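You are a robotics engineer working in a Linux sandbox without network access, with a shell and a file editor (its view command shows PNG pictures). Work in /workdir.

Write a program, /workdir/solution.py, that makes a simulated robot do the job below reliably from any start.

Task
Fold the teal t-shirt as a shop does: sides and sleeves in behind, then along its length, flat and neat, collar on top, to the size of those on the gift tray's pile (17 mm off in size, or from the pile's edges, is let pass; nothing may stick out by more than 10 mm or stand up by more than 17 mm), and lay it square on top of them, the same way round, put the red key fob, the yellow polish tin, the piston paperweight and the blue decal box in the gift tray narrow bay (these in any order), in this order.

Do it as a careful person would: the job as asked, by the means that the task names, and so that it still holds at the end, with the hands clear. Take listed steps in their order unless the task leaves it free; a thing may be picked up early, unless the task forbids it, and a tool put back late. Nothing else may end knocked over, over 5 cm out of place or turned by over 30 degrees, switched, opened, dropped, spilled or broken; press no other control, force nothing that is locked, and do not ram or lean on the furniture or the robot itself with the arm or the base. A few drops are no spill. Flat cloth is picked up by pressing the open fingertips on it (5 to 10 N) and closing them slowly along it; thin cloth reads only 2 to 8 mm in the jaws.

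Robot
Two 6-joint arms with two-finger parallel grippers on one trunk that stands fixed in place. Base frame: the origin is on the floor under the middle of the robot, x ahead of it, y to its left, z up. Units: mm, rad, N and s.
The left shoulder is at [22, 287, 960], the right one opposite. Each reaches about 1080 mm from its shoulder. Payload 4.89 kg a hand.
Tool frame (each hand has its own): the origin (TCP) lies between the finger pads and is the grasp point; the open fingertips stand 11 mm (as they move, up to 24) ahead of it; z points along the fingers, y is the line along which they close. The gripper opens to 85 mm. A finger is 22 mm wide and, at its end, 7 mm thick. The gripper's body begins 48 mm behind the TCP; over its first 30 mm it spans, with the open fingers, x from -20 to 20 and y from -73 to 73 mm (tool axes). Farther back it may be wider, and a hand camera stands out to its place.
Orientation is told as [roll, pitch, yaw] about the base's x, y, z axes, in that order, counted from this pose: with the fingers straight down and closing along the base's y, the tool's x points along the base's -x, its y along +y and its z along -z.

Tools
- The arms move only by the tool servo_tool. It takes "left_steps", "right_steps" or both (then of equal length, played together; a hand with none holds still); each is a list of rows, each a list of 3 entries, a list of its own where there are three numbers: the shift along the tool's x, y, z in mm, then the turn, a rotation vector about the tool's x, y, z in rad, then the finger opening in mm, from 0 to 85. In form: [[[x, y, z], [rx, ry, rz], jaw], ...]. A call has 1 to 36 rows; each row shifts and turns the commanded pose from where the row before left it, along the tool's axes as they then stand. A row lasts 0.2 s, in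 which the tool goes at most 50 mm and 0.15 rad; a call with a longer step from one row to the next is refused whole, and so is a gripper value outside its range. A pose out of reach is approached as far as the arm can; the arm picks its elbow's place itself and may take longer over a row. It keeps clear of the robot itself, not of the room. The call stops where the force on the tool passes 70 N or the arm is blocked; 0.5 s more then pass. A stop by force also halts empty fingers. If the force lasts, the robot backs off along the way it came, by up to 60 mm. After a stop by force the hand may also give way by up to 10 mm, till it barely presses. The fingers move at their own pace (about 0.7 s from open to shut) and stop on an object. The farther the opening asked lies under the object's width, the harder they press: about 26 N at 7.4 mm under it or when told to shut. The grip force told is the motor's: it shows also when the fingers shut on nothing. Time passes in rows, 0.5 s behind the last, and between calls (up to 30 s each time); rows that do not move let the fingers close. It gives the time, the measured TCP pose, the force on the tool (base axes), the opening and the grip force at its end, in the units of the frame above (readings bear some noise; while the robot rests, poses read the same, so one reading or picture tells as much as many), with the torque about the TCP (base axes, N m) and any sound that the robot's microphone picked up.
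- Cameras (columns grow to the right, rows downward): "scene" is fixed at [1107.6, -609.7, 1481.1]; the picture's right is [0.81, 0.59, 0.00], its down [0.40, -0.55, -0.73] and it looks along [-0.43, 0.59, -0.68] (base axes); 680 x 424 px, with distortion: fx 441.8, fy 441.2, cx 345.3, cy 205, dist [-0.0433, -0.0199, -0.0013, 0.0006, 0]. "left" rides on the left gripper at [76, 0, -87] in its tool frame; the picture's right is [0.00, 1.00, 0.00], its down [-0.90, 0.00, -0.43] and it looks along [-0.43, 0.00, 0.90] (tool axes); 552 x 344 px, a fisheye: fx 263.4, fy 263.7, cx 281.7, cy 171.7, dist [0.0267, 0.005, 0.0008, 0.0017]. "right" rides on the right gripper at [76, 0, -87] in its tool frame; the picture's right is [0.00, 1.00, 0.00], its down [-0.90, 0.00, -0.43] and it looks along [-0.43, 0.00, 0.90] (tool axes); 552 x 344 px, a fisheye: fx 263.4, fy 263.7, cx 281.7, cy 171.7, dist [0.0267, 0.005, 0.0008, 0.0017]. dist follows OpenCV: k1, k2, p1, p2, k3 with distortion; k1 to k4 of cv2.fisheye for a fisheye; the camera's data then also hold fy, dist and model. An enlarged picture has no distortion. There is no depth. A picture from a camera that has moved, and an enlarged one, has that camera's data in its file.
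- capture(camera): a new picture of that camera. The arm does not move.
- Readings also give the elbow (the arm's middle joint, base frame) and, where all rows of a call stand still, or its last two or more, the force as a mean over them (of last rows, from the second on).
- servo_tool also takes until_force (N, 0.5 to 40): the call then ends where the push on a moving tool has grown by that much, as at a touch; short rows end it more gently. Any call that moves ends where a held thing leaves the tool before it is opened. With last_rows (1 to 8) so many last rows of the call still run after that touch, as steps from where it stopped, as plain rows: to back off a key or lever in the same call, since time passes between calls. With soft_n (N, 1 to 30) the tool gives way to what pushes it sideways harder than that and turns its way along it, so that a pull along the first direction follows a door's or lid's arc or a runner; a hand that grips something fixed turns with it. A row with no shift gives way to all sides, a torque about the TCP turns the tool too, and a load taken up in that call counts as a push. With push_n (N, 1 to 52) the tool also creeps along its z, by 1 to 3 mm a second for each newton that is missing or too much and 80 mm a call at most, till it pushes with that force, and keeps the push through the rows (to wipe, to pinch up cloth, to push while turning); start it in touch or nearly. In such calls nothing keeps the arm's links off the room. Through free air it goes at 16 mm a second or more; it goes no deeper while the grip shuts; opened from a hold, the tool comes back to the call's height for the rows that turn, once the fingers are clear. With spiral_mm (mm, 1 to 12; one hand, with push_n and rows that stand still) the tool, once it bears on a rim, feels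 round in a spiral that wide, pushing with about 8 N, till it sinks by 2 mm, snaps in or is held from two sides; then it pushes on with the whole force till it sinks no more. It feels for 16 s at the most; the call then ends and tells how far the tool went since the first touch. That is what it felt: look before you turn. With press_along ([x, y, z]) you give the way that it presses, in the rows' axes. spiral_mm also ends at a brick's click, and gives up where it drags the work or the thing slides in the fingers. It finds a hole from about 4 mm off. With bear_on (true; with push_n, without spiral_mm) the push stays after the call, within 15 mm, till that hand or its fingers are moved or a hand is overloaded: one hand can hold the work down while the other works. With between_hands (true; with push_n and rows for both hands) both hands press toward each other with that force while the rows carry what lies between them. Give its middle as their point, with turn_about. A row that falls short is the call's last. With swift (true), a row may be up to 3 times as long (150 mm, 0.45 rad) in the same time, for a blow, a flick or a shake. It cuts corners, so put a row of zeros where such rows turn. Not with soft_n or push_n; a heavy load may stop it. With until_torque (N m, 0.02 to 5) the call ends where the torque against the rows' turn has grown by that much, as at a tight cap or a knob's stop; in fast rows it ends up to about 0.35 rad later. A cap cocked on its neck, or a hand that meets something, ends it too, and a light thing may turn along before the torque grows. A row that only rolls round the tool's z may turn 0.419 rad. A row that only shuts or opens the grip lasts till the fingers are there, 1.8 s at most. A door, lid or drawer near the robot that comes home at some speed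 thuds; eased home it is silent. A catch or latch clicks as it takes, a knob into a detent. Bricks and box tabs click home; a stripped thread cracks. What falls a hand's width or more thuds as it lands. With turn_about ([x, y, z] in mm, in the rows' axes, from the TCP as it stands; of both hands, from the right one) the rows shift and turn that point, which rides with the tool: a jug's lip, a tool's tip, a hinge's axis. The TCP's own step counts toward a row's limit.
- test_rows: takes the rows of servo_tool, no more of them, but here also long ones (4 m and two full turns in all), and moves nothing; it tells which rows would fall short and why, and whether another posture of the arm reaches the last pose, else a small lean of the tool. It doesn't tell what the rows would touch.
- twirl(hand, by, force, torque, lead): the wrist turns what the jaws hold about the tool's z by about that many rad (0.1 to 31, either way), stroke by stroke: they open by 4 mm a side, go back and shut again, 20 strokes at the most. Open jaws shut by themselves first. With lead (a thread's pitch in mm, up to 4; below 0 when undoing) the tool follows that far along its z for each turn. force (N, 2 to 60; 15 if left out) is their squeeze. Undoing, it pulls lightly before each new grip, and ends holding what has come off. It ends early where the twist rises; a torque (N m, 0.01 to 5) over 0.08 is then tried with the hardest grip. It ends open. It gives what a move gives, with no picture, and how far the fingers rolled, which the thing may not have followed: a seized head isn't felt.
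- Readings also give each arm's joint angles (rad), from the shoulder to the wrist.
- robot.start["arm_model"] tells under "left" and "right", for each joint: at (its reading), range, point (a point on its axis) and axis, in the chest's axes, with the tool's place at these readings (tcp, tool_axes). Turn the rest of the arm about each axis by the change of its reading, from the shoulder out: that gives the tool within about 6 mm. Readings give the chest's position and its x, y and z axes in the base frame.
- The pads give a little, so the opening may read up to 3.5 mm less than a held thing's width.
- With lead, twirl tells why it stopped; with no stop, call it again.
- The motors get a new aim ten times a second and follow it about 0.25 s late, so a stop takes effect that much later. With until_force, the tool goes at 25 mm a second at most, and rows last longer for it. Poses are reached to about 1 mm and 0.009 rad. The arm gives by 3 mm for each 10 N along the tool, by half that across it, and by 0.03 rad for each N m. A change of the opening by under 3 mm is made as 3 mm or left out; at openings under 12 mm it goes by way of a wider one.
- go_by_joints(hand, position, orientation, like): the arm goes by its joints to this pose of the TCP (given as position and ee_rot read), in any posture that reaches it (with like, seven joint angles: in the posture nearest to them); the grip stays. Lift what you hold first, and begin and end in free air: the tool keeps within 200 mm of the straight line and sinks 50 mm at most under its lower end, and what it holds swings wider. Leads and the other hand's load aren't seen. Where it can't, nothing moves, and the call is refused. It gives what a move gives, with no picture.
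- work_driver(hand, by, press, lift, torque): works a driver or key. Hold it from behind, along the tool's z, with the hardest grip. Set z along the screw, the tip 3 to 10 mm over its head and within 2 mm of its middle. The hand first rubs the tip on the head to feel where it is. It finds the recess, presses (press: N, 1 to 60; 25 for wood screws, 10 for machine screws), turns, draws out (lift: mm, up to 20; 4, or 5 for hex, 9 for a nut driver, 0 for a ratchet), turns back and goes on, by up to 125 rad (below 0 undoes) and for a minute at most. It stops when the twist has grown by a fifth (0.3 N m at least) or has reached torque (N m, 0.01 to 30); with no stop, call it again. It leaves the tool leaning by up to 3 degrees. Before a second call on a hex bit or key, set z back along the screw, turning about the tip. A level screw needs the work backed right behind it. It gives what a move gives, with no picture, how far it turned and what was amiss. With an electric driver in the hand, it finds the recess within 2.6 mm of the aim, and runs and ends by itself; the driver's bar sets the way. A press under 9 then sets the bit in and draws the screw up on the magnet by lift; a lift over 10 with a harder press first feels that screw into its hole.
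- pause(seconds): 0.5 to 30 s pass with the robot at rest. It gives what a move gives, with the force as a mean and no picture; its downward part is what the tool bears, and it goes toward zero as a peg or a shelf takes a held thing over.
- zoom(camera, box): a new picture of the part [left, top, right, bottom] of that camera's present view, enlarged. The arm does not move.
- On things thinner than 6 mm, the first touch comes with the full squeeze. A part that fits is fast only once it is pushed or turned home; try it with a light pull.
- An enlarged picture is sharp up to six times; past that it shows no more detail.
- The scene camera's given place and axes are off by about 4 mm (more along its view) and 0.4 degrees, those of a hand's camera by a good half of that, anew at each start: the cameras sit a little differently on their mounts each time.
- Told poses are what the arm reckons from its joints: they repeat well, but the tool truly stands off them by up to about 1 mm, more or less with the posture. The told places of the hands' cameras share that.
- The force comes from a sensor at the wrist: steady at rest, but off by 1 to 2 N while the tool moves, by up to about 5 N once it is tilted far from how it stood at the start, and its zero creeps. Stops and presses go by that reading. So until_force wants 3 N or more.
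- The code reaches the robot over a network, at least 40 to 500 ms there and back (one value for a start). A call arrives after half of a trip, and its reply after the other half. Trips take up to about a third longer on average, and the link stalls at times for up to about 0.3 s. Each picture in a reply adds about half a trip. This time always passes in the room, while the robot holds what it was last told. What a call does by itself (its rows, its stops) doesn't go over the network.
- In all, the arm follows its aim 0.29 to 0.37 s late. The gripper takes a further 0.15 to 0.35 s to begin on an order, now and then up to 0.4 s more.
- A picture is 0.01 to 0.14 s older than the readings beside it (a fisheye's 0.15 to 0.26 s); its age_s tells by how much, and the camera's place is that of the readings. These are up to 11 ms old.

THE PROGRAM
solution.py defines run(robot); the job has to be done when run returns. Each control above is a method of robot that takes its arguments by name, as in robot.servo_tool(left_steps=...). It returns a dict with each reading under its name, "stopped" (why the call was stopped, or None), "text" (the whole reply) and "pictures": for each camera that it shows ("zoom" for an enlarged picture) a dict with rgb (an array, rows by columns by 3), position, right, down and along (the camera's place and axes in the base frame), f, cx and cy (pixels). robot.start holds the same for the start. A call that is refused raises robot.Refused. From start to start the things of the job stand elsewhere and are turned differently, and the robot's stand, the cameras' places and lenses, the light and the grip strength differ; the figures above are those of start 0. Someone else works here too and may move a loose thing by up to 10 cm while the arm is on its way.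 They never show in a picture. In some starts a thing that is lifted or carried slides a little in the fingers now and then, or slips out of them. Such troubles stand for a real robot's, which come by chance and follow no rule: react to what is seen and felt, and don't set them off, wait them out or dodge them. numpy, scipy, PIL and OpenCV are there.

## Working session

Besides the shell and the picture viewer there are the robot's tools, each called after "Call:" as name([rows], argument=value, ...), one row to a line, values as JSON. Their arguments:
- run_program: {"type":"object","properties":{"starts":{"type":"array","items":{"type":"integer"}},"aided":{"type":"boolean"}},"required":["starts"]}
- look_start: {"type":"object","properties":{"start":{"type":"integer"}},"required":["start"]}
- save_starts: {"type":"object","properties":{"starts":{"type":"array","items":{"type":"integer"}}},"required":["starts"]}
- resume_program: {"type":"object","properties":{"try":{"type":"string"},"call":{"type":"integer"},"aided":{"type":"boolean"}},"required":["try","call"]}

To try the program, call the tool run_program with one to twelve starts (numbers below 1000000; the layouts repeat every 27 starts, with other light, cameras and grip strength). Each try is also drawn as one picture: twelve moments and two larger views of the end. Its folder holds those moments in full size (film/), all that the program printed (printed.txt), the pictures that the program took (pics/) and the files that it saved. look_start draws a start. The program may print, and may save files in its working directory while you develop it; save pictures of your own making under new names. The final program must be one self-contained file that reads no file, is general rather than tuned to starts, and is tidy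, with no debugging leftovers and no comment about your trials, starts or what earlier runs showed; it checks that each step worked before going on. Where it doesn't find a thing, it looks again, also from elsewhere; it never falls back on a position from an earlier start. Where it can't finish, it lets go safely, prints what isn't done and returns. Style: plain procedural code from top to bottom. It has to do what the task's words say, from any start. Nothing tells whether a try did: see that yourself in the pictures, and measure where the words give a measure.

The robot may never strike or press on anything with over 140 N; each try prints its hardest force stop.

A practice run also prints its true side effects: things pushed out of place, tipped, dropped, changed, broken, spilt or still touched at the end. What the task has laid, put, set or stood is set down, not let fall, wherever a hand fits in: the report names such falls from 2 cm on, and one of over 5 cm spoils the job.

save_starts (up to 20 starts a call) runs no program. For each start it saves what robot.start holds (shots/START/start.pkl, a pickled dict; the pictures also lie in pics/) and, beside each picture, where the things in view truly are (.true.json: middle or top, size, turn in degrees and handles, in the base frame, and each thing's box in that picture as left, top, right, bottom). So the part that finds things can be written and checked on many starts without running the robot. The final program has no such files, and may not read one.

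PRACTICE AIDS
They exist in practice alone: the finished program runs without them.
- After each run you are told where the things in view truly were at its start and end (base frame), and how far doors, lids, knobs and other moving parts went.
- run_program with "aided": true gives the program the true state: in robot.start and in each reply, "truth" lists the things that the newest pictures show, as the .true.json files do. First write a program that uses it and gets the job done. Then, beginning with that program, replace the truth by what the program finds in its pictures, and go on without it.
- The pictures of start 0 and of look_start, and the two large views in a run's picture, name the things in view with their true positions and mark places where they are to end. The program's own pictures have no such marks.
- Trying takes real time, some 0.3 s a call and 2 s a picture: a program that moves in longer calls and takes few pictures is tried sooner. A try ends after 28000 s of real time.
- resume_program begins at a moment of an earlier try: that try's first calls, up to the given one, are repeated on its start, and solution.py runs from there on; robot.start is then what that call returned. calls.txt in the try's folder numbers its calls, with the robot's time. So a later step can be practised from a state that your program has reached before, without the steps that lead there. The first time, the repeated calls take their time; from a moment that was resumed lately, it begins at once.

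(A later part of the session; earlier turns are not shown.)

View /workdir/dev/o.png

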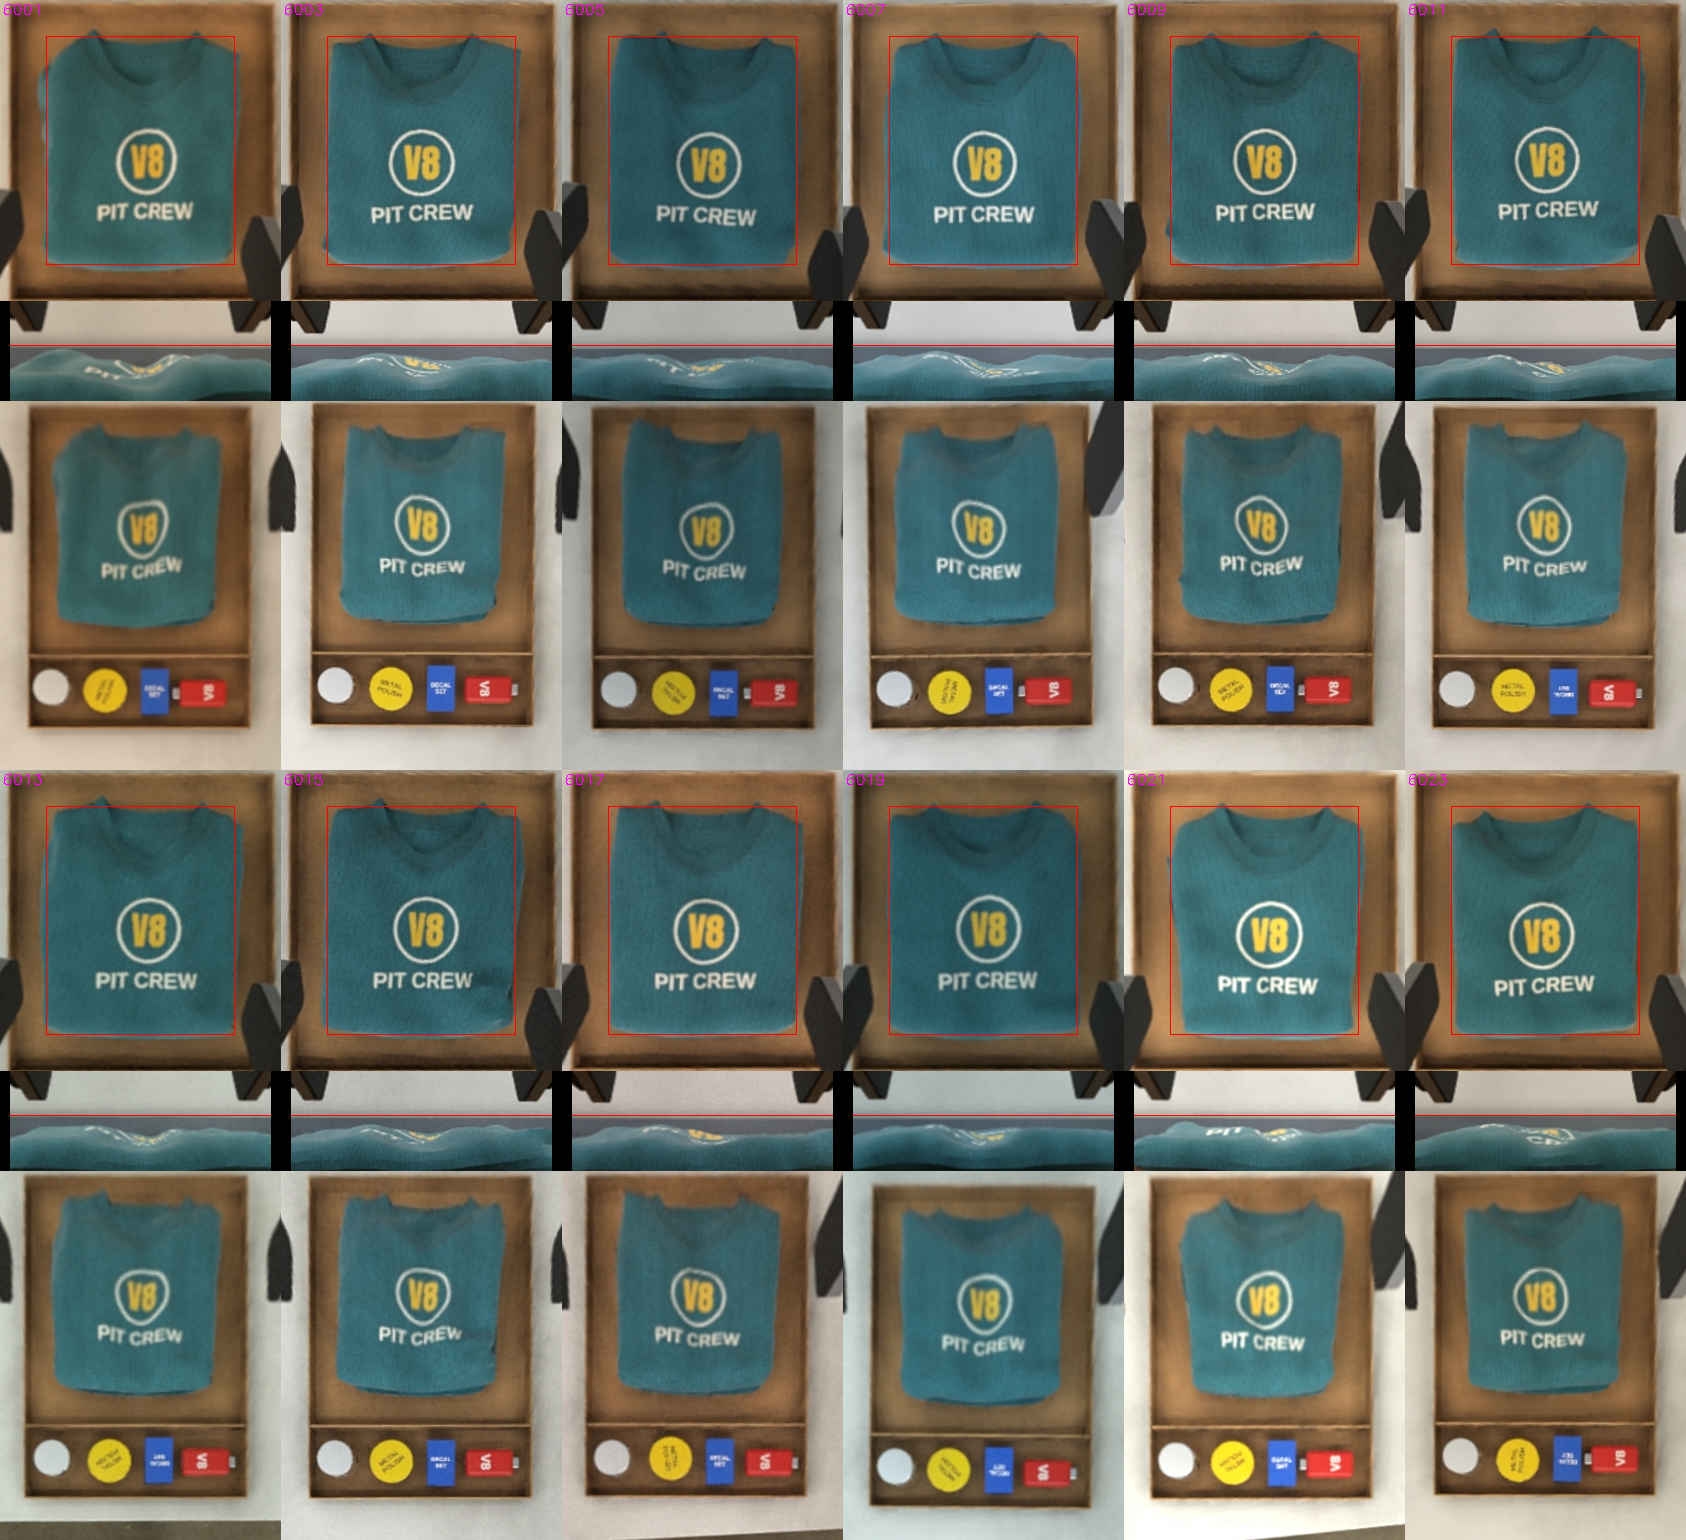

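```bash
cd /workdir/dev; cat hist.py | head -30; python3 hist.py '062_start*'; cmp main.py ../solution.py; python3 -c "print([(s,s%27) for s in range(7000,7027)])"
```

```text
"""Where the small things were in each survey of an unaided run."""
import glob,sys
from geo import load
import main
from main import *
for d in sorted(glob.glob(f'../runs/{sys.argv[1]}'),key=lambda d:int(d.split('start')[1])):
    R=[load(f) for f in sorted(glob.glob(d+'/pics/*_right.png'))[1:]]
    y0=np.sign(R[0]['right'][1]); k=[i for i,p in enumerate(R) if p['right'][1]*y0<-.9]
    R=[prepared(p) for p in R[k[-1]+1:]]; tray=find(R[-2],'gift tray',(860,-80,0),260,30)
    if tray is None: tray=find(R[0],'gift tray',(860,-80,0),260,30)
    S=[]
    for p in R:
        first=abs(local(tray,np.array(p['position']))[1])<60
        if first: S.append({}); 
        for n in SMALL_THINGS:
            t=see_thing(p,n,np.array([p['position'][0]+76,p['position'][1],0]),tray)
            if t and (n not in S[-1] or t['trust']>S[-1][n]['trust']): S[-1][n]=t
        S[-1]['n']=S[-1].get('n',0)+1
    S=[s for s in S if s['n']>1]; out=[]
    for a,b in zip(S,S[1:]):
        ch=[]
        for n in SMALL_THINGS:
            if n in a and n in b:
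                m=np.linalg.norm(a[n]['pose'][:2]-b[n]['pose'][:2])
                if m>12: ch.append(n.split()[0]+(':bay' if in_bay(b[n],tray) else ':moved %d to %d,%d%s'%(m,*local(tray,spot(b[n]['pose'])),'' if b[n]['flat'] else ' tilted')))
            else: ch.append(n.split()[0]+':unseen')
        out.append('+'.join(ch) or 'nothing')
    print(d.split('start')[1],' | '.join(out),flush=True)
6001 piston:bay | yellow:bay | blue:bay | red:moved 94 to -91,-192 | red:bay
6003 piston:bay | yellow:bay | blue:bay | red:moved 96 to -60,-229 | red:bay
6005 nothing | piston:bay | yellow:bay | blue:bay | red:bay
6007 piston:moved 74 to -172,-313 | piston:bay | yellow:bay | blue:bay | red:bay
6009 piston:bay | yellow:moved 39 to -159,-216 | yellow:bay | blue:bay | red:bay
6011 piston:bay | yellow:bay | blue:bay | red:bay
6013 piston:bay | yellow:bay | blue:bay | red:bay
6015 piston:bay | yellow:bay | blue:bay | red:bay
6017 piston:bay | yellow:moved 109 to -168,-119 | yellow:bay | blue:bay | red:bay
6019 piston:bay | yellow:bay | blue:bay | red:bay
6021 piston:bay | yellow:bay | blue:bay | red:bay
6023 piston:bay | yellow:bay | blue:bay | red:bay
[(7000, 7), (7001, 8), (7002, 9), (7003, 10), (7004, 11), (7005, 12), (7006, 13), (7007, 14), (7008, 15), (7009, 16), (7010, 17), (7011, 18), (7012, 19), (7013, 20), (7014, 21), (7015, 22), (7016, 23), (7017, 24), (7018, 25), (7019, 26), (7020, 0), (7021, 1), (7022, 2), (7023, 3), (7024, 4), (7025, 5), (7026, 6)]
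```

Call:
run_program(starts=[7021,7023,7024,7026,7001,7003,7005,7007,7009,7013,7015,7019])

```text
start 7021: the program ran to its end; ended at 324 s after 130 calls; force stops 0; side effects: none; picture: runs/063_start7021/film.png
truly, at the start (base frame, mm): teal t-shirt middle [882.0, 374.0, 742.0], its own corners (two of the hem, then the upper outer ends) [[686.0, 581.0, 742.0], [623.0, 254.0, 742.0], [947.0, 104.0, 743.0], [1042.0, 600.0, 743.0]], the middle of its top edge [1081.0, 335.0, 742.0], 100% lying open; red key fob middle [912.0, -321.0, 748.0], turned -43.0 degrees; gift tray narrow bay top [691.0, -116.0, 744.0], turned -87.0 degrees; yellow polish tin middle [721.0, -355.0, 751.0], turned 69.0 degrees; piston paperweight middle [670.0, -445.0, 759.0], turned -108.0 degrees; blue decal box middle [828.0, -350.0, 750.0], turned -64.0 degrees; gift tray middle [846.0, -108.0, 751.0], turned -87.0 degrees
truly, at the end (base frame, mm): teal t-shirt middle [883.0, -106.0, 776.0], its own corners (two of the hem, then the upper outer ends) [[945.0, -71.0, 779.0], [969.0, -137.0, 777.0], [938.0, -85.0, 780.0], [942.0, -85.0, 772.0]], the middle of its top edge [1001.0, -114.0, 767.0], 30% lying open; red key fob middle [696.0, -197.0, 752.0], turned 3.0 degrees; gift tray narrow bay top [691.0, -116.0, 744.0], turned -87.0 degrees; yellow polish tin middle [689.0, -77.0, 755.0], turned 71.0 degrees; piston paperweight middle [688.0, -15.0, 763.0], turned -107.0 degrees; blue decal box middle [690.0, -139.0, 754.0], turned -87.0 degrees

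start 7023: the program ran to its end; ended at 413 s after 153 calls; force stops 0; side effects: none; picture: runs/063_start7023/film.png
truly, at the start (base frame, mm): teal t-shirt middle [962.0, 338.0, 742.0], its own corners (two of the hem, then the upper outer ends) [[751.0, 530.0, 742.0], [713.0, 199.0, 742.0], [1048.0, 74.0, 743.0], [1105.0, 576.0, 743.0]], the middle of its top edge [1164.0, 315.0, 742.0], 100% lying open; red key fob middle [901.0, -319.0, 748.0], turned 127.0 degrees; gift tray narrow bay top [807.0, -97.0, 744.0], turned -93.0 degrees; yellow polish tin middle [705.0, -327.0, 751.0], turned 15.0 degrees; piston paperweight middle [757.0, -420.0, 759.0], turned -101.0 degrees; blue decal box middle [910.0, -431.0, 750.0], turned -126.0 degrees
truly, at the end (base frame, mm): teal t-shirt middle [1000.0, -102.0, 776.0], its own corners (two of the hem, then the upper outer ends) [[1080.0, -68.0, 776.0], [1085.0, -133.0, 768.0], [1051.0, -59.0, 779.0], [1050.0, -120.0, 770.0]], the middle of its top edge [1119.0, -114.0, 766.0], 30% lying open; red key fob middle [805.0, -187.0, 752.0], turned 177.0 degrees; gift tray narrow bay top [809.0, -96.0, 744.0], turned -93.0 degrees; yellow polish tin middle [813.0, -59.0, 755.0], turned 10.0 degrees; piston paperweight middle [814.0, 4.0, 763.0], turned -104.0 degrees; blue decal box middle [807.0, -121.0, 754.0], turned -93.0 degrees

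start 7024: the program ran to its end; ended at 327 s after 129 calls; force stops 0; side effects: none; picture: runs/063_start7024/film.png
truly, at the start (base frame, mm): teal t-shirt middle [897.0, 429.0, 742.0], its own corners (two of the hem, then the upper outer ends) [[693.0, 628.0, 742.0], [644.0, 298.0, 742.0], [973.0, 162.0, 743.0], [1048.0, 661.0, 743.0]], the middle of its top edge [1098.0, 399.0, 742.0], 100% lying open; red key fob middle [860.0, -280.0, 748.0], turned -109.0 degrees; gift tray narrow bay top [764.0, -31.0, 744.0], turned -95.0 degrees; yellow polish tin middle [672.0, -264.0, 751.0], turned -3.0 degrees; piston paperweight middle [712.0, -329.0, 759.0], turned 176.0 degrees; blue decal box middle [698.0, -420.0, 750.0], turned -72.0 degrees
truly, at the end (base frame, mm): teal t-shirt middle [955.0, -47.0, 776.0], its own corners (two of the hem, then the upper outer ends) [[1040.0, -21.0, 775.0], [1038.0, -79.0, 775.0], [1006.0, -13.0, 779.0], [1018.0, -52.0, 771.0]], the middle of its top edge [1073.0, -68.0, 766.0], 30% lying open; red key fob middle [756.0, -121.0, 752.0], turned 175.0 degrees; gift tray narrow bay top [765.0, -31.0, 744.0], turned -95.0 degrees; yellow polish tin middle [767.0, 6.0, 755.0], turned -9.0 degrees; piston paperweight middle [776.0, 69.0, 763.0], turned 167.0 degrees; blue decal box middle [762.0, -56.0, 754.0], turned -95.0 degrees

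start 7026: the program ran to its end; ended at 333 s after 128 calls; force stops 0; side effects: none; picture: runs/063_start7026/film.png
truly, at the start (base frame, mm): teal t-shirt middle [877.0, 521.0, 742.0], its own corners (two of the hem, then the upper outer ends) [[643.0, 685.0, 742.0], [646.0, 352.0, 742.0], [993.0, 269.0, 743.0], [989.0, 774.0, 743.0]], the middle of its top edge [1079.0, 522.0, 742.0], 100% lying open; red key fob middle [926.0, -183.0, 748.0], turned 99.0 degrees; gift tray narrow bay top [763.0, 61.0, 744.0], turned -90.0 degrees; yellow polish tin middle [649.0, -153.0, 751.0], turned 140.0 degrees; piston paperweight middle [735.0, -177.0, 759.0], turned -135.0 degrees; blue decal box middle [853.0, -312.0, 750.0], turned -103.0 degrees; gift tray middle [918.0, 60.0, 751.0], turned -90.0 degrees
truly, at the end (base frame, mm): teal t-shirt middle [951.0, 63.0, 777.0], its own corners (two of the hem, then the upper outer ends) [[1030.0, 82.0, 771.0], [1028.0, 28.0, 767.0], [1003.0, 92.0, 785.0], [998.0, 81.0, 777.0]], the middle of its top edge [1063.0, 57.0, 766.0], 29% lying open; red key fob middle [761.0, -23.0, 752.0], turned 178.0 degrees; gift tray narrow bay top [762.0, 60.0, 744.0], turned -91.0 degrees; yellow polish tin middle [763.0, 101.0, 755.0], turned 141.0 degrees; piston paperweight middle [764.0, 162.0, 763.0], turned -136.0 degrees; blue decal box middle [763.0, 39.0, 754.0], turned -91.0 degrees

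start 7001: the program ran to its end; ended at 293 s after 116 calls; force stops 0; side effects: none; picture: runs/063_start7001/film.png
truly, at the start (base frame, mm): teal t-shirt middle [889.0, 436.0, 742.0], its own corners (two of the hem, then the upper outer ends) [[675.0, 626.0, 742.0], [641.0, 295.0, 742.0], [976.0, 173.0, 743.0], [1029.0, 675.0, 743.0]], the middle of its top edge [1090.0, 415.0, 742.0], 100% lying open; red key fob middle [817.0, -199.0, 748.0], turned 2.0 degrees; gift tray narrow bay top [691.0, -1.0, 744.0], turned -90.0 degrees; yellow polish tin middle [691.0, -217.0, 751.0], turned -83.0 degrees; piston paperweight middle [715.0, -303.0, 759.0], turned -123.0 degrees; blue decal box middle [852.0, -286.0, 750.0], turned -167.0 degrees; gift tray middle [846.0, -1.0, 751.0], turned -90.0 degrees; folded teal t-shirt middle [889.0, 0.0, 754.0], turned -91.0 degrees
truly, at the end (base frame, mm): teal t-shirt middle [882.0, 2.0, 775.0], its own corners (two of the hem, then the upper outer ends) [[965.0, 58.0, 770.0], [955.0, -20.0, 774.0], [948.0, 46.0, 778.0], [928.0, 17.0, 770.0]], the middle of its top edge [1000.0, -2.0, 766.0], 30% lying open; red key fob middle [690.0, -76.0, 752.0], turned 0.0 degrees; gift tray narrow bay top [691.0, -1.0, 744.0], turned -90.0 degrees; yellow polish tin middle [691.0, 43.0, 755.0], turned -81.0 degrees; piston paperweight middle [694.0, 103.0, 763.0], turned -123.0 degrees; blue decal box middle [694.0, -19.0, 754.0], turned -91.0 degrees

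start 7003: the program ran to its end; ended at 394 s after 142 calls; force stops 0; side effects: none; picture: runs/063_start7003/film.png
truly, at the start (base frame, mm): teal t-shirt middle [902.0, 322.0, 742.0], its own corners (two of the hem, then the upper outer ends) [[699.0, 522.0, 742.0], [648.0, 193.0, 742.0], [976.0, 55.0, 743.0], [1054.0, 553.0, 743.0]], the middle of its top edge [1103.0, 291.0, 742.0], 100% lying open; red key fob middle [759.0, -353.0, 748.0], turned -93.0 degrees; gift tray narrow bay top [723.0, -161.0, 744.0], turned -90.0 degrees; yellow polish tin middle [670.0, -371.0, 751.0], turned 95.0 degrees; piston paperweight middle [673.0, -484.0, 759.0], turned -177.0 degrees; blue decal box middle [841.0, -399.0, 750.0], turned 69.0 degrees
truly, at the end (base frame, mm): teal t-shirt middle [920.0, -158.0, 776.0], its own corners (two of the hem, then the upper outer ends) [[989.0, -136.0, 768.0], [998.0, -192.0, 767.0], [981.0, -113.0, 782.0], [960.0, -176.0, 770.0]], the middle of its top edge [1041.0, -151.0, 763.0], 31% lying open; red key fob middle [727.0, -253.0, 752.0], turned -180.0 degrees; gift tray narrow bay top [725.0, -161.0, 744.0], turned -90.0 degrees; yellow polish tin middle [725.0, -127.0, 755.0], turned 95.0 degrees; piston paperweight middle [727.0, -62.0, 763.0], turned -177.0 degrees; blue decal box middle [724.0, -189.0, 754.0], turned 90.0 degrees

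start 7005: the program ran to its end; ended at 363 s after 126 calls; force stops 0; side effects: none; picture: runs/063_start7005/film.png
truly, at the start (base frame, mm): teal t-shirt middle [856.0, 358.0, 742.0], its own corners (two of the hem, then the upper outer ends) [[640.0, 544.0, 742.0], [611.0, 212.0, 742.0], [949.0, 97.0, 743.0], [992.0, 600.0, 743.0]], the middle of its top edge [1058.0, 341.0, 742.0], 100% lying open; red key fob middle [810.0, -321.0, 748.0], turned -69.0 degrees; gift tray narrow bay top [741.0, -123.0, 744.0], turned -85.0 degrees; yellow polish tin middle [676.0, -340.0, 751.0], turned 149.0 degrees; piston paperweight middle [687.0, -463.0, 759.0], turned -103.0 degrees; blue decal box middle [758.0, -429.0, 750.0], turned 93.0 degrees; gift tray middle [896.0, -110.0, 751.0], turned -85.0 degrees; folded teal t-shirt middle [938.0, -105.0, 754.0], turned -86.0 degrees
truly, at the end (base frame, mm): teal t-shirt middle [921.0, -108.0, 776.0], its own corners (two of the hem, then the upper outer ends) [[1005.0, -95.0, 772.0], [990.0, -167.0, 778.0], [962.0, -52.0, 778.0], [961.0, -144.0, 770.0]], the middle of its top edge [1038.0, -98.0, 766.0], 28% lying open; red key fob middle [740.0, -204.0, 752.0], turned 4.0 degrees; gift tray narrow bay top [733.0, -122.0, 744.0], turned -85.0 degrees; yellow polish tin middle [729.0, -84.0, 755.0], turned 153.0 degrees; piston paperweight middle [728.0, -20.0, 763.0], turned -98.0 degrees; blue decal box middle [734.0, -145.0, 754.0], turned 95.0 degrees

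start 7007: the program ran to its end; ended at 313 s after 120 calls; force stops 0; side effects: none; picture: runs/063_start7007/film.png
truly, at the start (base frame, mm): teal t-shirt middle [885.0, 397.0, 742.0], its own corners (two of the hem, then the upper outer ends) [[669.0, 584.0, 742.0], [640.0, 252.0, 742.0], [977.0, 136.0, 743.0], [1021.0, 639.0, 743.0]], the middle of its top edge [1087.0, 380.0, 742.0], 100% lying open; red key fob middle [822.0, -276.0, 748.0], turned -91.0 degrees; gift tray narrow bay top [695.0, -23.0, 744.0], turned -94.0 degrees; yellow polish tin middle [694.0, -374.0, 751.0], turned -166.0 degrees; piston paperweight middle [733.0, -293.0, 759.0], turned -141.0 degrees; blue decal box middle [827.0, -348.0, 750.0], turned 123.0 degrees
truly, at the end (base frame, mm): teal t-shirt middle [891.0, -28.0, 775.0], its own corners (two of the hem, then the upper outer ends) [[977.0, 0.0, 776.0], [969.0, -80.0, 770.0], [947.0, 13.0, 778.0], [947.0, -25.0, 770.0]], the middle of its top edge [1012.0, -32.0, 762.0], 31% lying open; red key fob middle [692.0, -98.0, 752.0], turned -5.0 degrees; gift tray narrow bay top [695.0, -23.0, 744.0], turned -94.0 degrees; yellow polish tin middle [699.0, 20.0, 755.0], turned -172.0 degrees; piston paperweight middle [707.0, 80.0, 763.0], turned -145.0 degrees; blue decal box middle [693.0, -41.0, 754.0], turned 86.0 degrees

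start 7009: the program ran to its end; ended at 417 s after 140 calls; force stops 0; side effects: none; picture: runs/063_start7009/film.png
truly, at the start (base frame, mm): teal t-shirt middle [871.0, 435.0, 742.0], its own corners (two of the hem, then the upper outer ends) [[615.0, 561.0, 742.0], [670.0, 232.0, 742.0], [1025.0, 205.0, 743.0], [943.0, 702.0, 743.0]], the middle of its top edge [1071.0, 468.0, 742.0], 100% lying open; red key fob middle [799.0, -249.0, 748.0], turned -98.0 degrees; gift tray narrow bay top [702.0, -63.0, 744.0], turned -83.0 degrees; yellow polish tin middle [691.0, -287.0, 751.0], turned 133.0 degrees; piston paperweight middle [762.0, -408.0, 759.0], turned -124.0 degrees; blue decal box middle [855.0, -330.0, 750.0], turned 113.0 degrees
truly, at the end (base frame, mm): teal t-shirt middle [892.0, -36.0, 776.0], its own corners (two of the hem, then the upper outer ends) [[973.0, 2.0, 775.0], [985.0, -73.0, 772.0], [933.0, 18.0, 778.0], [953.0, -47.0, 770.0]], the middle of its top edge [1006.0, -19.0, 766.0], 29% lying open; red key fob middle [714.0, -153.0, 752.0], turned -173.0 degrees; gift tray narrow bay top [702.0, -63.0, 744.0], turned -83.0 degrees; yellow polish tin middle [698.0, -27.0, 755.0], turned 140.0 degrees; piston paperweight middle [695.0, 38.0, 763.0], turned -117.0 degrees; blue decal box middle [706.0, -88.0, 754.0], turned 97.0 degrees

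start 7013: the program ran to its end; ended at 397 s after 144 calls; force stops 0; side effects: none; picture: runs/063_start7013/film.png
truly, at the start (base frame, mm): teal t-shirt middle [963.0, 442.0, 742.0], its own corners (two of the hem, then the upper outer ends) [[740.0, 620.0, 742.0], [723.0, 288.0, 742.0], [1064.0, 184.0, 743.0], [1090.0, 688.0, 743.0]], the middle of its top edge [1165.0, 432.0, 742.0], 100% lying open; red key fob middle [949.0, -274.0, 748.0], turned -138.0 degrees; gift tray narrow bay top [795.0, -64.0, 744.0], turned -84.0 degrees; yellow polish tin middle [837.0, -273.0, 751.0], turned -144.0 degrees; piston paperweight middle [747.0, -363.0, 759.0], turned 17.0 degrees; blue decal box middle [889.0, -363.0, 750.0], turned -3.0 degrees
truly, at the end (base frame, mm): teal t-shirt middle [986.0, -35.0, 776.0], its own corners (two of the hem, then the upper outer ends) [[1067.0, 14.0, 774.0], [1070.0, -44.0, 773.0], [1031.0, 7.0, 779.0], [1040.0, -26.0, 770.0]], the middle of its top edge [1104.0, -31.0, 766.0], 30% lying open; red key fob middle [805.0, -148.0, 752.0], turned -173.0 degrees; gift tray narrow bay top [795.0, -63.0, 744.0], turned -83.0 degrees; yellow polish tin middle [791.0, -21.0, 755.0], turned -138.0 degrees; piston paperweight middle [781.0, 39.0, 763.0], turned 24.0 degrees; blue decal box middle [796.0, -82.0, 754.0], turned -83.0 degrees

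start 7015: the program ran to its end; ended at 310 s after 129 calls; force stops 0; side effects: none; picture: runs/063_start7015/film.png
truly, at the start (base frame, mm): teal t-shirt middle [881.0, 408.0, 742.0], its own corners (two of the hem, then the upper outer ends) [[646.0, 571.0, 742.0], [651.0, 238.0, 742.0], [999.0, 157.0, 742.0], [991.0, 662.0, 743.0]], the middle of its top edge [1083.0, 411.0, 742.0], 100% lying open; red key fob middle [769.0, -286.0, 748.0], turned -58.0 degrees; gift tray narrow bay top [742.0, -48.0, 744.0], turned -97.0 degrees; yellow polish tin middle [675.0, -295.0, 751.0], turned 142.0 degrees; piston paperweight middle [669.0, -377.0, 759.0], turned 24.0 degrees; blue decal box middle [834.0, -358.0, 750.0], turned 99.0 degrees; gift tray middle [896.0, -68.0, 751.0], turned -97.0 degrees; folded teal t-shirt middle [939.0, -72.0, 754.0], turned -98.0 degrees
truly, at the end (base frame, mm): teal t-shirt middle [935.0, -71.0, 776.0], its own corners (two of the hem, then the upper outer ends) [[1019.0, -44.0, 773.0], [1005.0, -113.0, 775.0], [989.0, -36.0, 779.0], [985.0, -77.0, 771.0]], the middle of its top edge [1051.0, -100.0, 766.0], 29% lying open; red key fob middle [735.0, -130.0, 752.0], turned -8.0 degrees; gift tray narrow bay top [744.0, -49.0, 744.0], turned -97.0 degrees; yellow polish tin middle [748.0, -11.0, 755.0], turned 135.0 degrees; piston paperweight middle [759.0, 51.0, 763.0], turned 18.0 degrees; blue decal box middle [741.0, -72.0, 754.0], turned 82.0 degrees

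start 7019: the program ran to its end; ended at 369 s after 132 calls; force stops 0; side effects: none; picture: runs/063_start7019/film.png
truly, at the start (base frame, mm): teal t-shirt middle [900.0, 409.0, 742.0], its own corners (two of the hem, then the upper outer ends) [[635.0, 514.0, 742.0], [716.0, 191.0, 742.0], [1073.0, 192.0, 743.0], [950.0, 681.0, 743.0]], the middle of its top edge [1097.0, 458.0, 742.0], 100% lying open; red key fob middle [762.0, -237.0, 748.0], turned -84.0 degrees; gift tray narrow bay top [674.0, -48.0, 744.0], turned -90.0 degrees; yellow polish tin middle [677.0, -283.0, 751.0], turned -7.0 degrees; piston paperweight middle [790.0, -343.0, 759.0], turned 147.0 degrees; blue decal box middle [683.0, -367.0, 750.0], turned 90.0 degrees; gift tray middle [830.0, -49.0, 751.0], turned -90.0 degrees
truly, at the end (base frame, mm): teal t-shirt middle [869.0, -48.0, 777.0], its own corners (two of the hem, then the upper outer ends) [[946.0, -29.0, 774.0], [953.0, -92.0, 772.0], [921.0, -26.0, 784.0], [939.0, -36.0, 780.0]], the middle of its top edge [985.0, -60.0, 766.0], 30% lying open; red key fob middle [674.0, -135.0, 752.0], turned -1.0 degrees; gift tray narrow bay top [674.0, -48.0, 744.0], turned -90.0 degrees; yellow polish tin middle [675.0, -14.0, 755.0], turned -8.0 degrees; piston paperweight middle [676.0, 51.0, 763.0], turned 147.0 degrees; blue decal box middle [674.0, -76.0, 754.0], turned 90.0 degrees
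```

```bash
cd /workdir/dev; python3 ver.py 063; python3 hist.py '063_start*'
```

```text
7001 sky [797, 796] surveys 6 rounds 1 u -116 116 v -93 95 size 232 188 widths [179, 182, 184, 188, 182] | printed: ''
7003 sky [799, 798] surveys 8 rounds 1 u -112 122 v -96 100 size 234 196 widths [180, 187, 192, 197, 192] | printed: ''
7005 sky [800, 794] surveys 6 rounds 1 u -118 111 v -96 90 size 229 186 widths [175, 176, 184, 187, 184] | printed: ''
7007 sky [799, 795] surveys 6 rounds 1 u -112 123 v -94 99 size 235 193 widths [180, 188, 187, 193, 187] | printed: ''
7009 sky [803, 804, 798] surveys 7 rounds 2 u -117 113 v -94 102 size 230 196 widths [175, 179, 189, 197, 194] | printed: ''
7013 sky [801, 801, 794] surveys 7 rounds 2 u -116 114 v -96 102 size 230 198 widths [174, 189, 195, 197, 187] | printed: ''
7015 sky [794, 794] surveys 7 rounds 1 u -113 116 v -95 92 size 229 187 widths [174, 183, 186, 183, 176] | printed: ''
7019 sky [802, 802, 799] surveys 6 rounds 2 u -115 117 v -99 102 size 232 201 widths [179, 185, 194, 202, 192] | printed: ''
7021 sky [799, 796] surveys 7 rounds 1 u -115 115 v -96 96 size 230 192 widths [173, 186, 190, 190, 176] | printed: ''
7023 sky [801, 802, 796] surveys 8 rounds 2 u -116 116 v -95 101 size 232 196 widths [179, 188, 193, 193, 182] | printed: ''
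7024 sky [796, 796] surveys 7 rounds 1 u -115 116 v -96 93 size 231 189 widths [184, 185, 189, 188, 184] | printed: ''
7026 sky [801, 798] surveys 7 rounds 1 u -113 109 v -96 96 size 222 192 widths [178, 180, 188, 193, 189] | printed: ''
7001 piston:bay | yellow:bay | blue:bay | red:bay
7003 piston:bay | yellow:bay | blue:moved 48 to 8,-220 | blue:bay | red:bay
7005 piston:bay | yellow:bay | blue:bay | red:bay
7007 piston:bay | yellow:bay | blue:bay | red:bay
7009 piston:bay | yellow:bay | blue:bay | red:moved 42 to -126,-197 | red:bay
7013 piston:bay | yellow:bay | blue:bay | red:bay
7015 piston:bay | yellow:bay | blue:bay | red:bay
7019 piston:bay | yellow:bay | blue:bay | red:bay
7021 piston:moved 65 to -220,-268 | piston:bay | yellow:bay | blue:bay | red:bay
7023 piston:bay | yellow:bay | blue:moved 70 to -72,-389 | blue:bay | red:bay
7024 piston:bay | yellow:bay | blue:bay | red:bay
7026 piston:bay | yellow:bay | blue:bay | red:bay
```

View /workdir/dev/o.png

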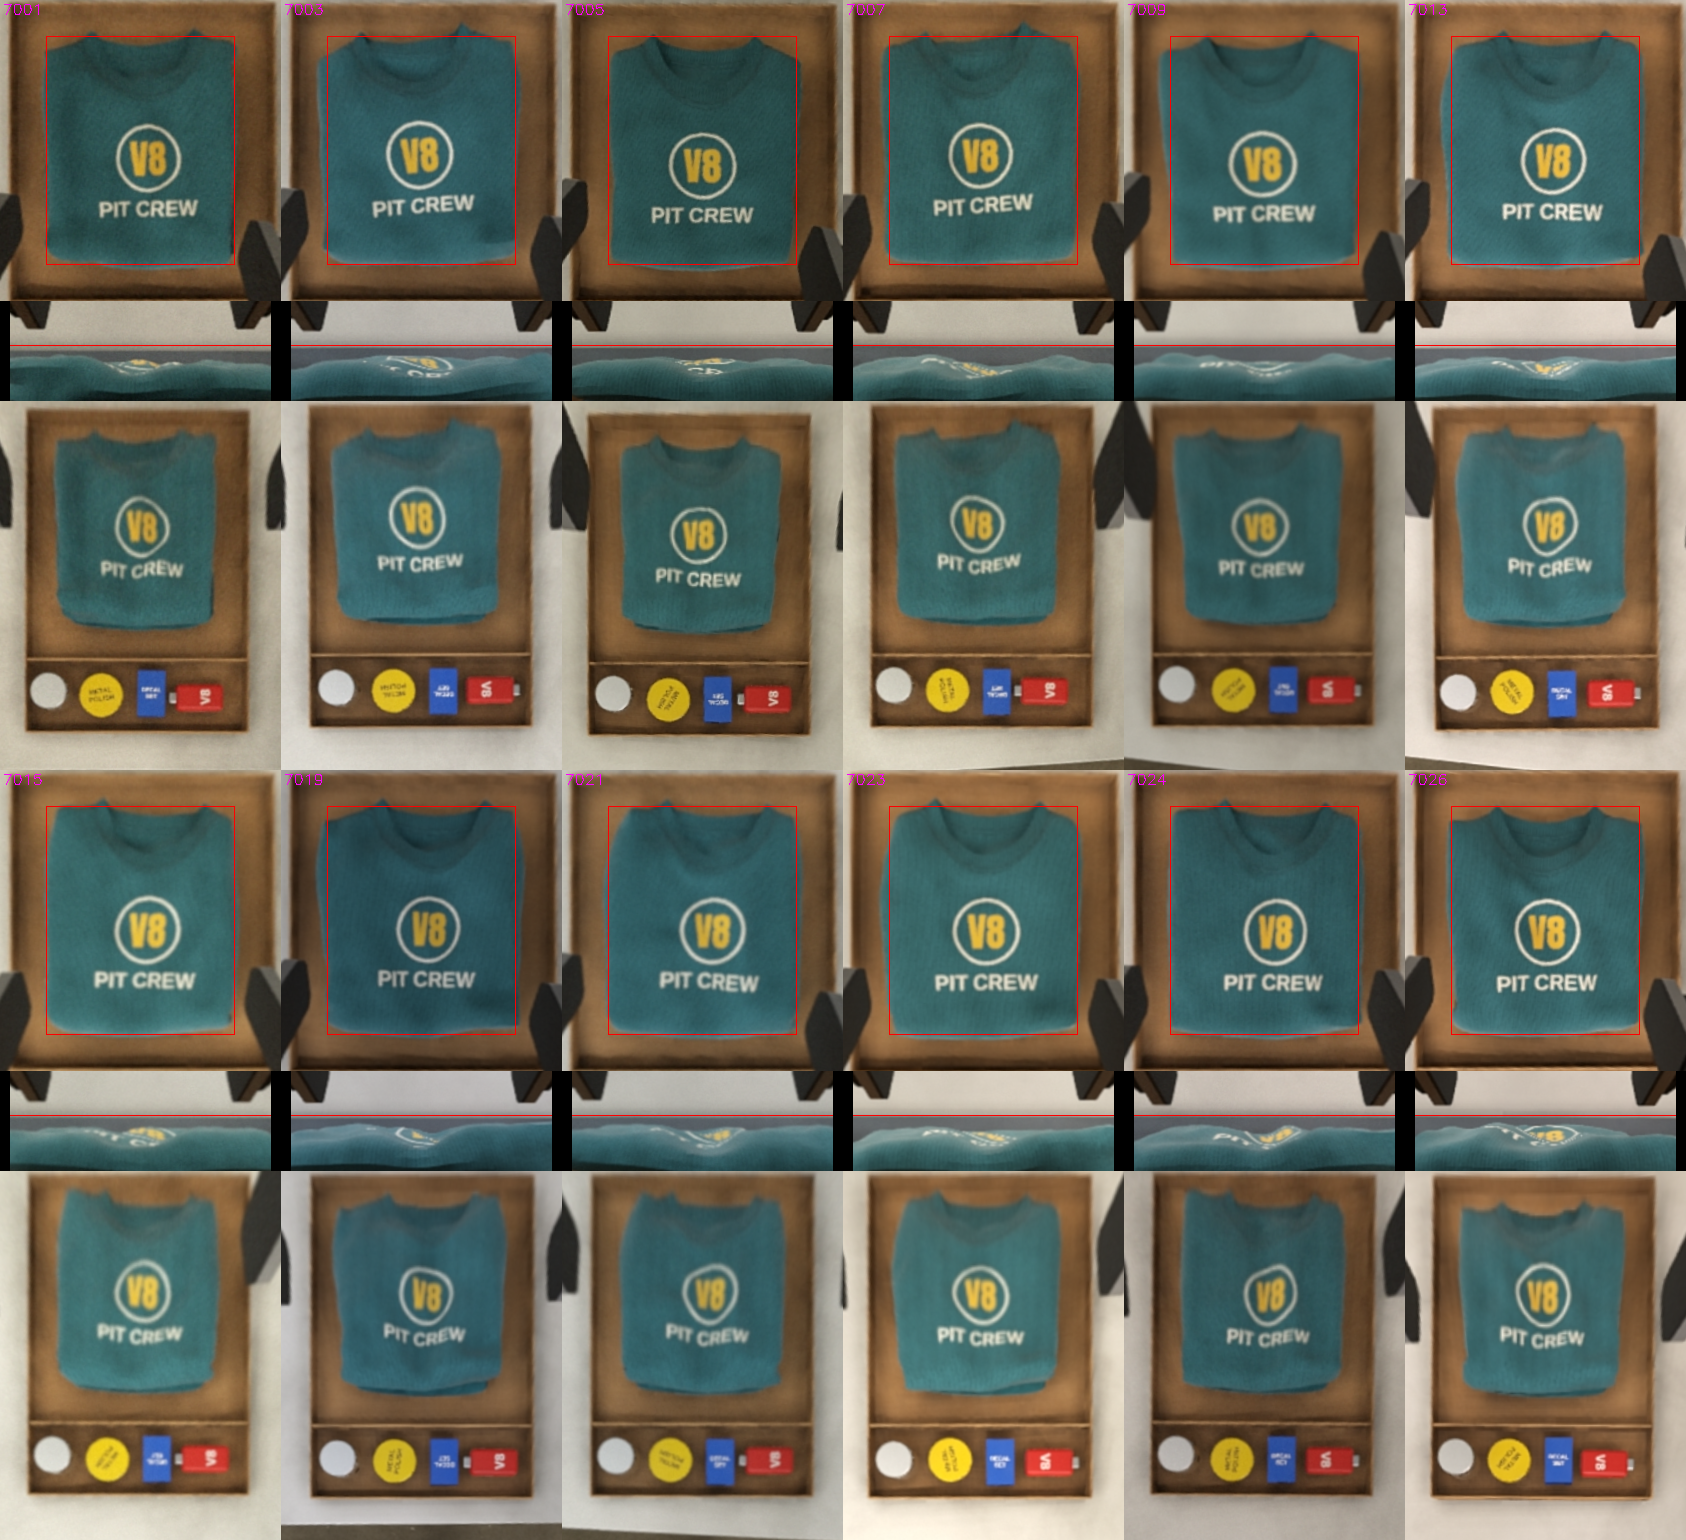

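```bash
cd /workdir; cmp solution.py runs/063_start7019/solution.py && cmp solution.py runs/062_start6001/solution.py && echo same as tested; grep -n "open(\|import \|print(\|imwrite\|truth\|sleep" solution.py; grep -n "#" solution.py | grep -v -- "-----"; cat runs/06[23]_start*/printed.txt | wc -c
```

```text
same as tested
6:from itertools import product, zip_longest
8:import cv2
9:import numpy as np
10:from scipy import ndimage, optimize
11:from scipy.spatial.transform import Rotation
828:        print(f'Not quite done: the folded t-shirt is {off:.0f} mm off the edges of the pile.')
830:        print(f'Not quite done: the folded t-shirt stands up by {height - FOLDED_HEIGHT} mm.')
1028:        print('Not quite done: the gift tray is not back in its place.')
1063:        print(f'Not done: {", ".join(state["to do"])} ({why}).')
1067:        print(f'The hands could not be taken clear ({why}).')
32:# Where the tray can be taken by a wall, as (u, v, turn of the hand).
36:# Side folds: where the hands pinch the flat shirt, and how high they are when they turn back.
42:# Cross fold: the crease lies this far below the collar, and is pinched this far from its middle.
222:# For each thing: its colour, its outline (anticlockwise) and the heights of its sides.
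236:# What an open finger hides in its hand's picture, in pixels from the picture's centre.
993:    # With the jaw just under the thing's width, the fingers cannot catch and drag it if it slips.
0
```

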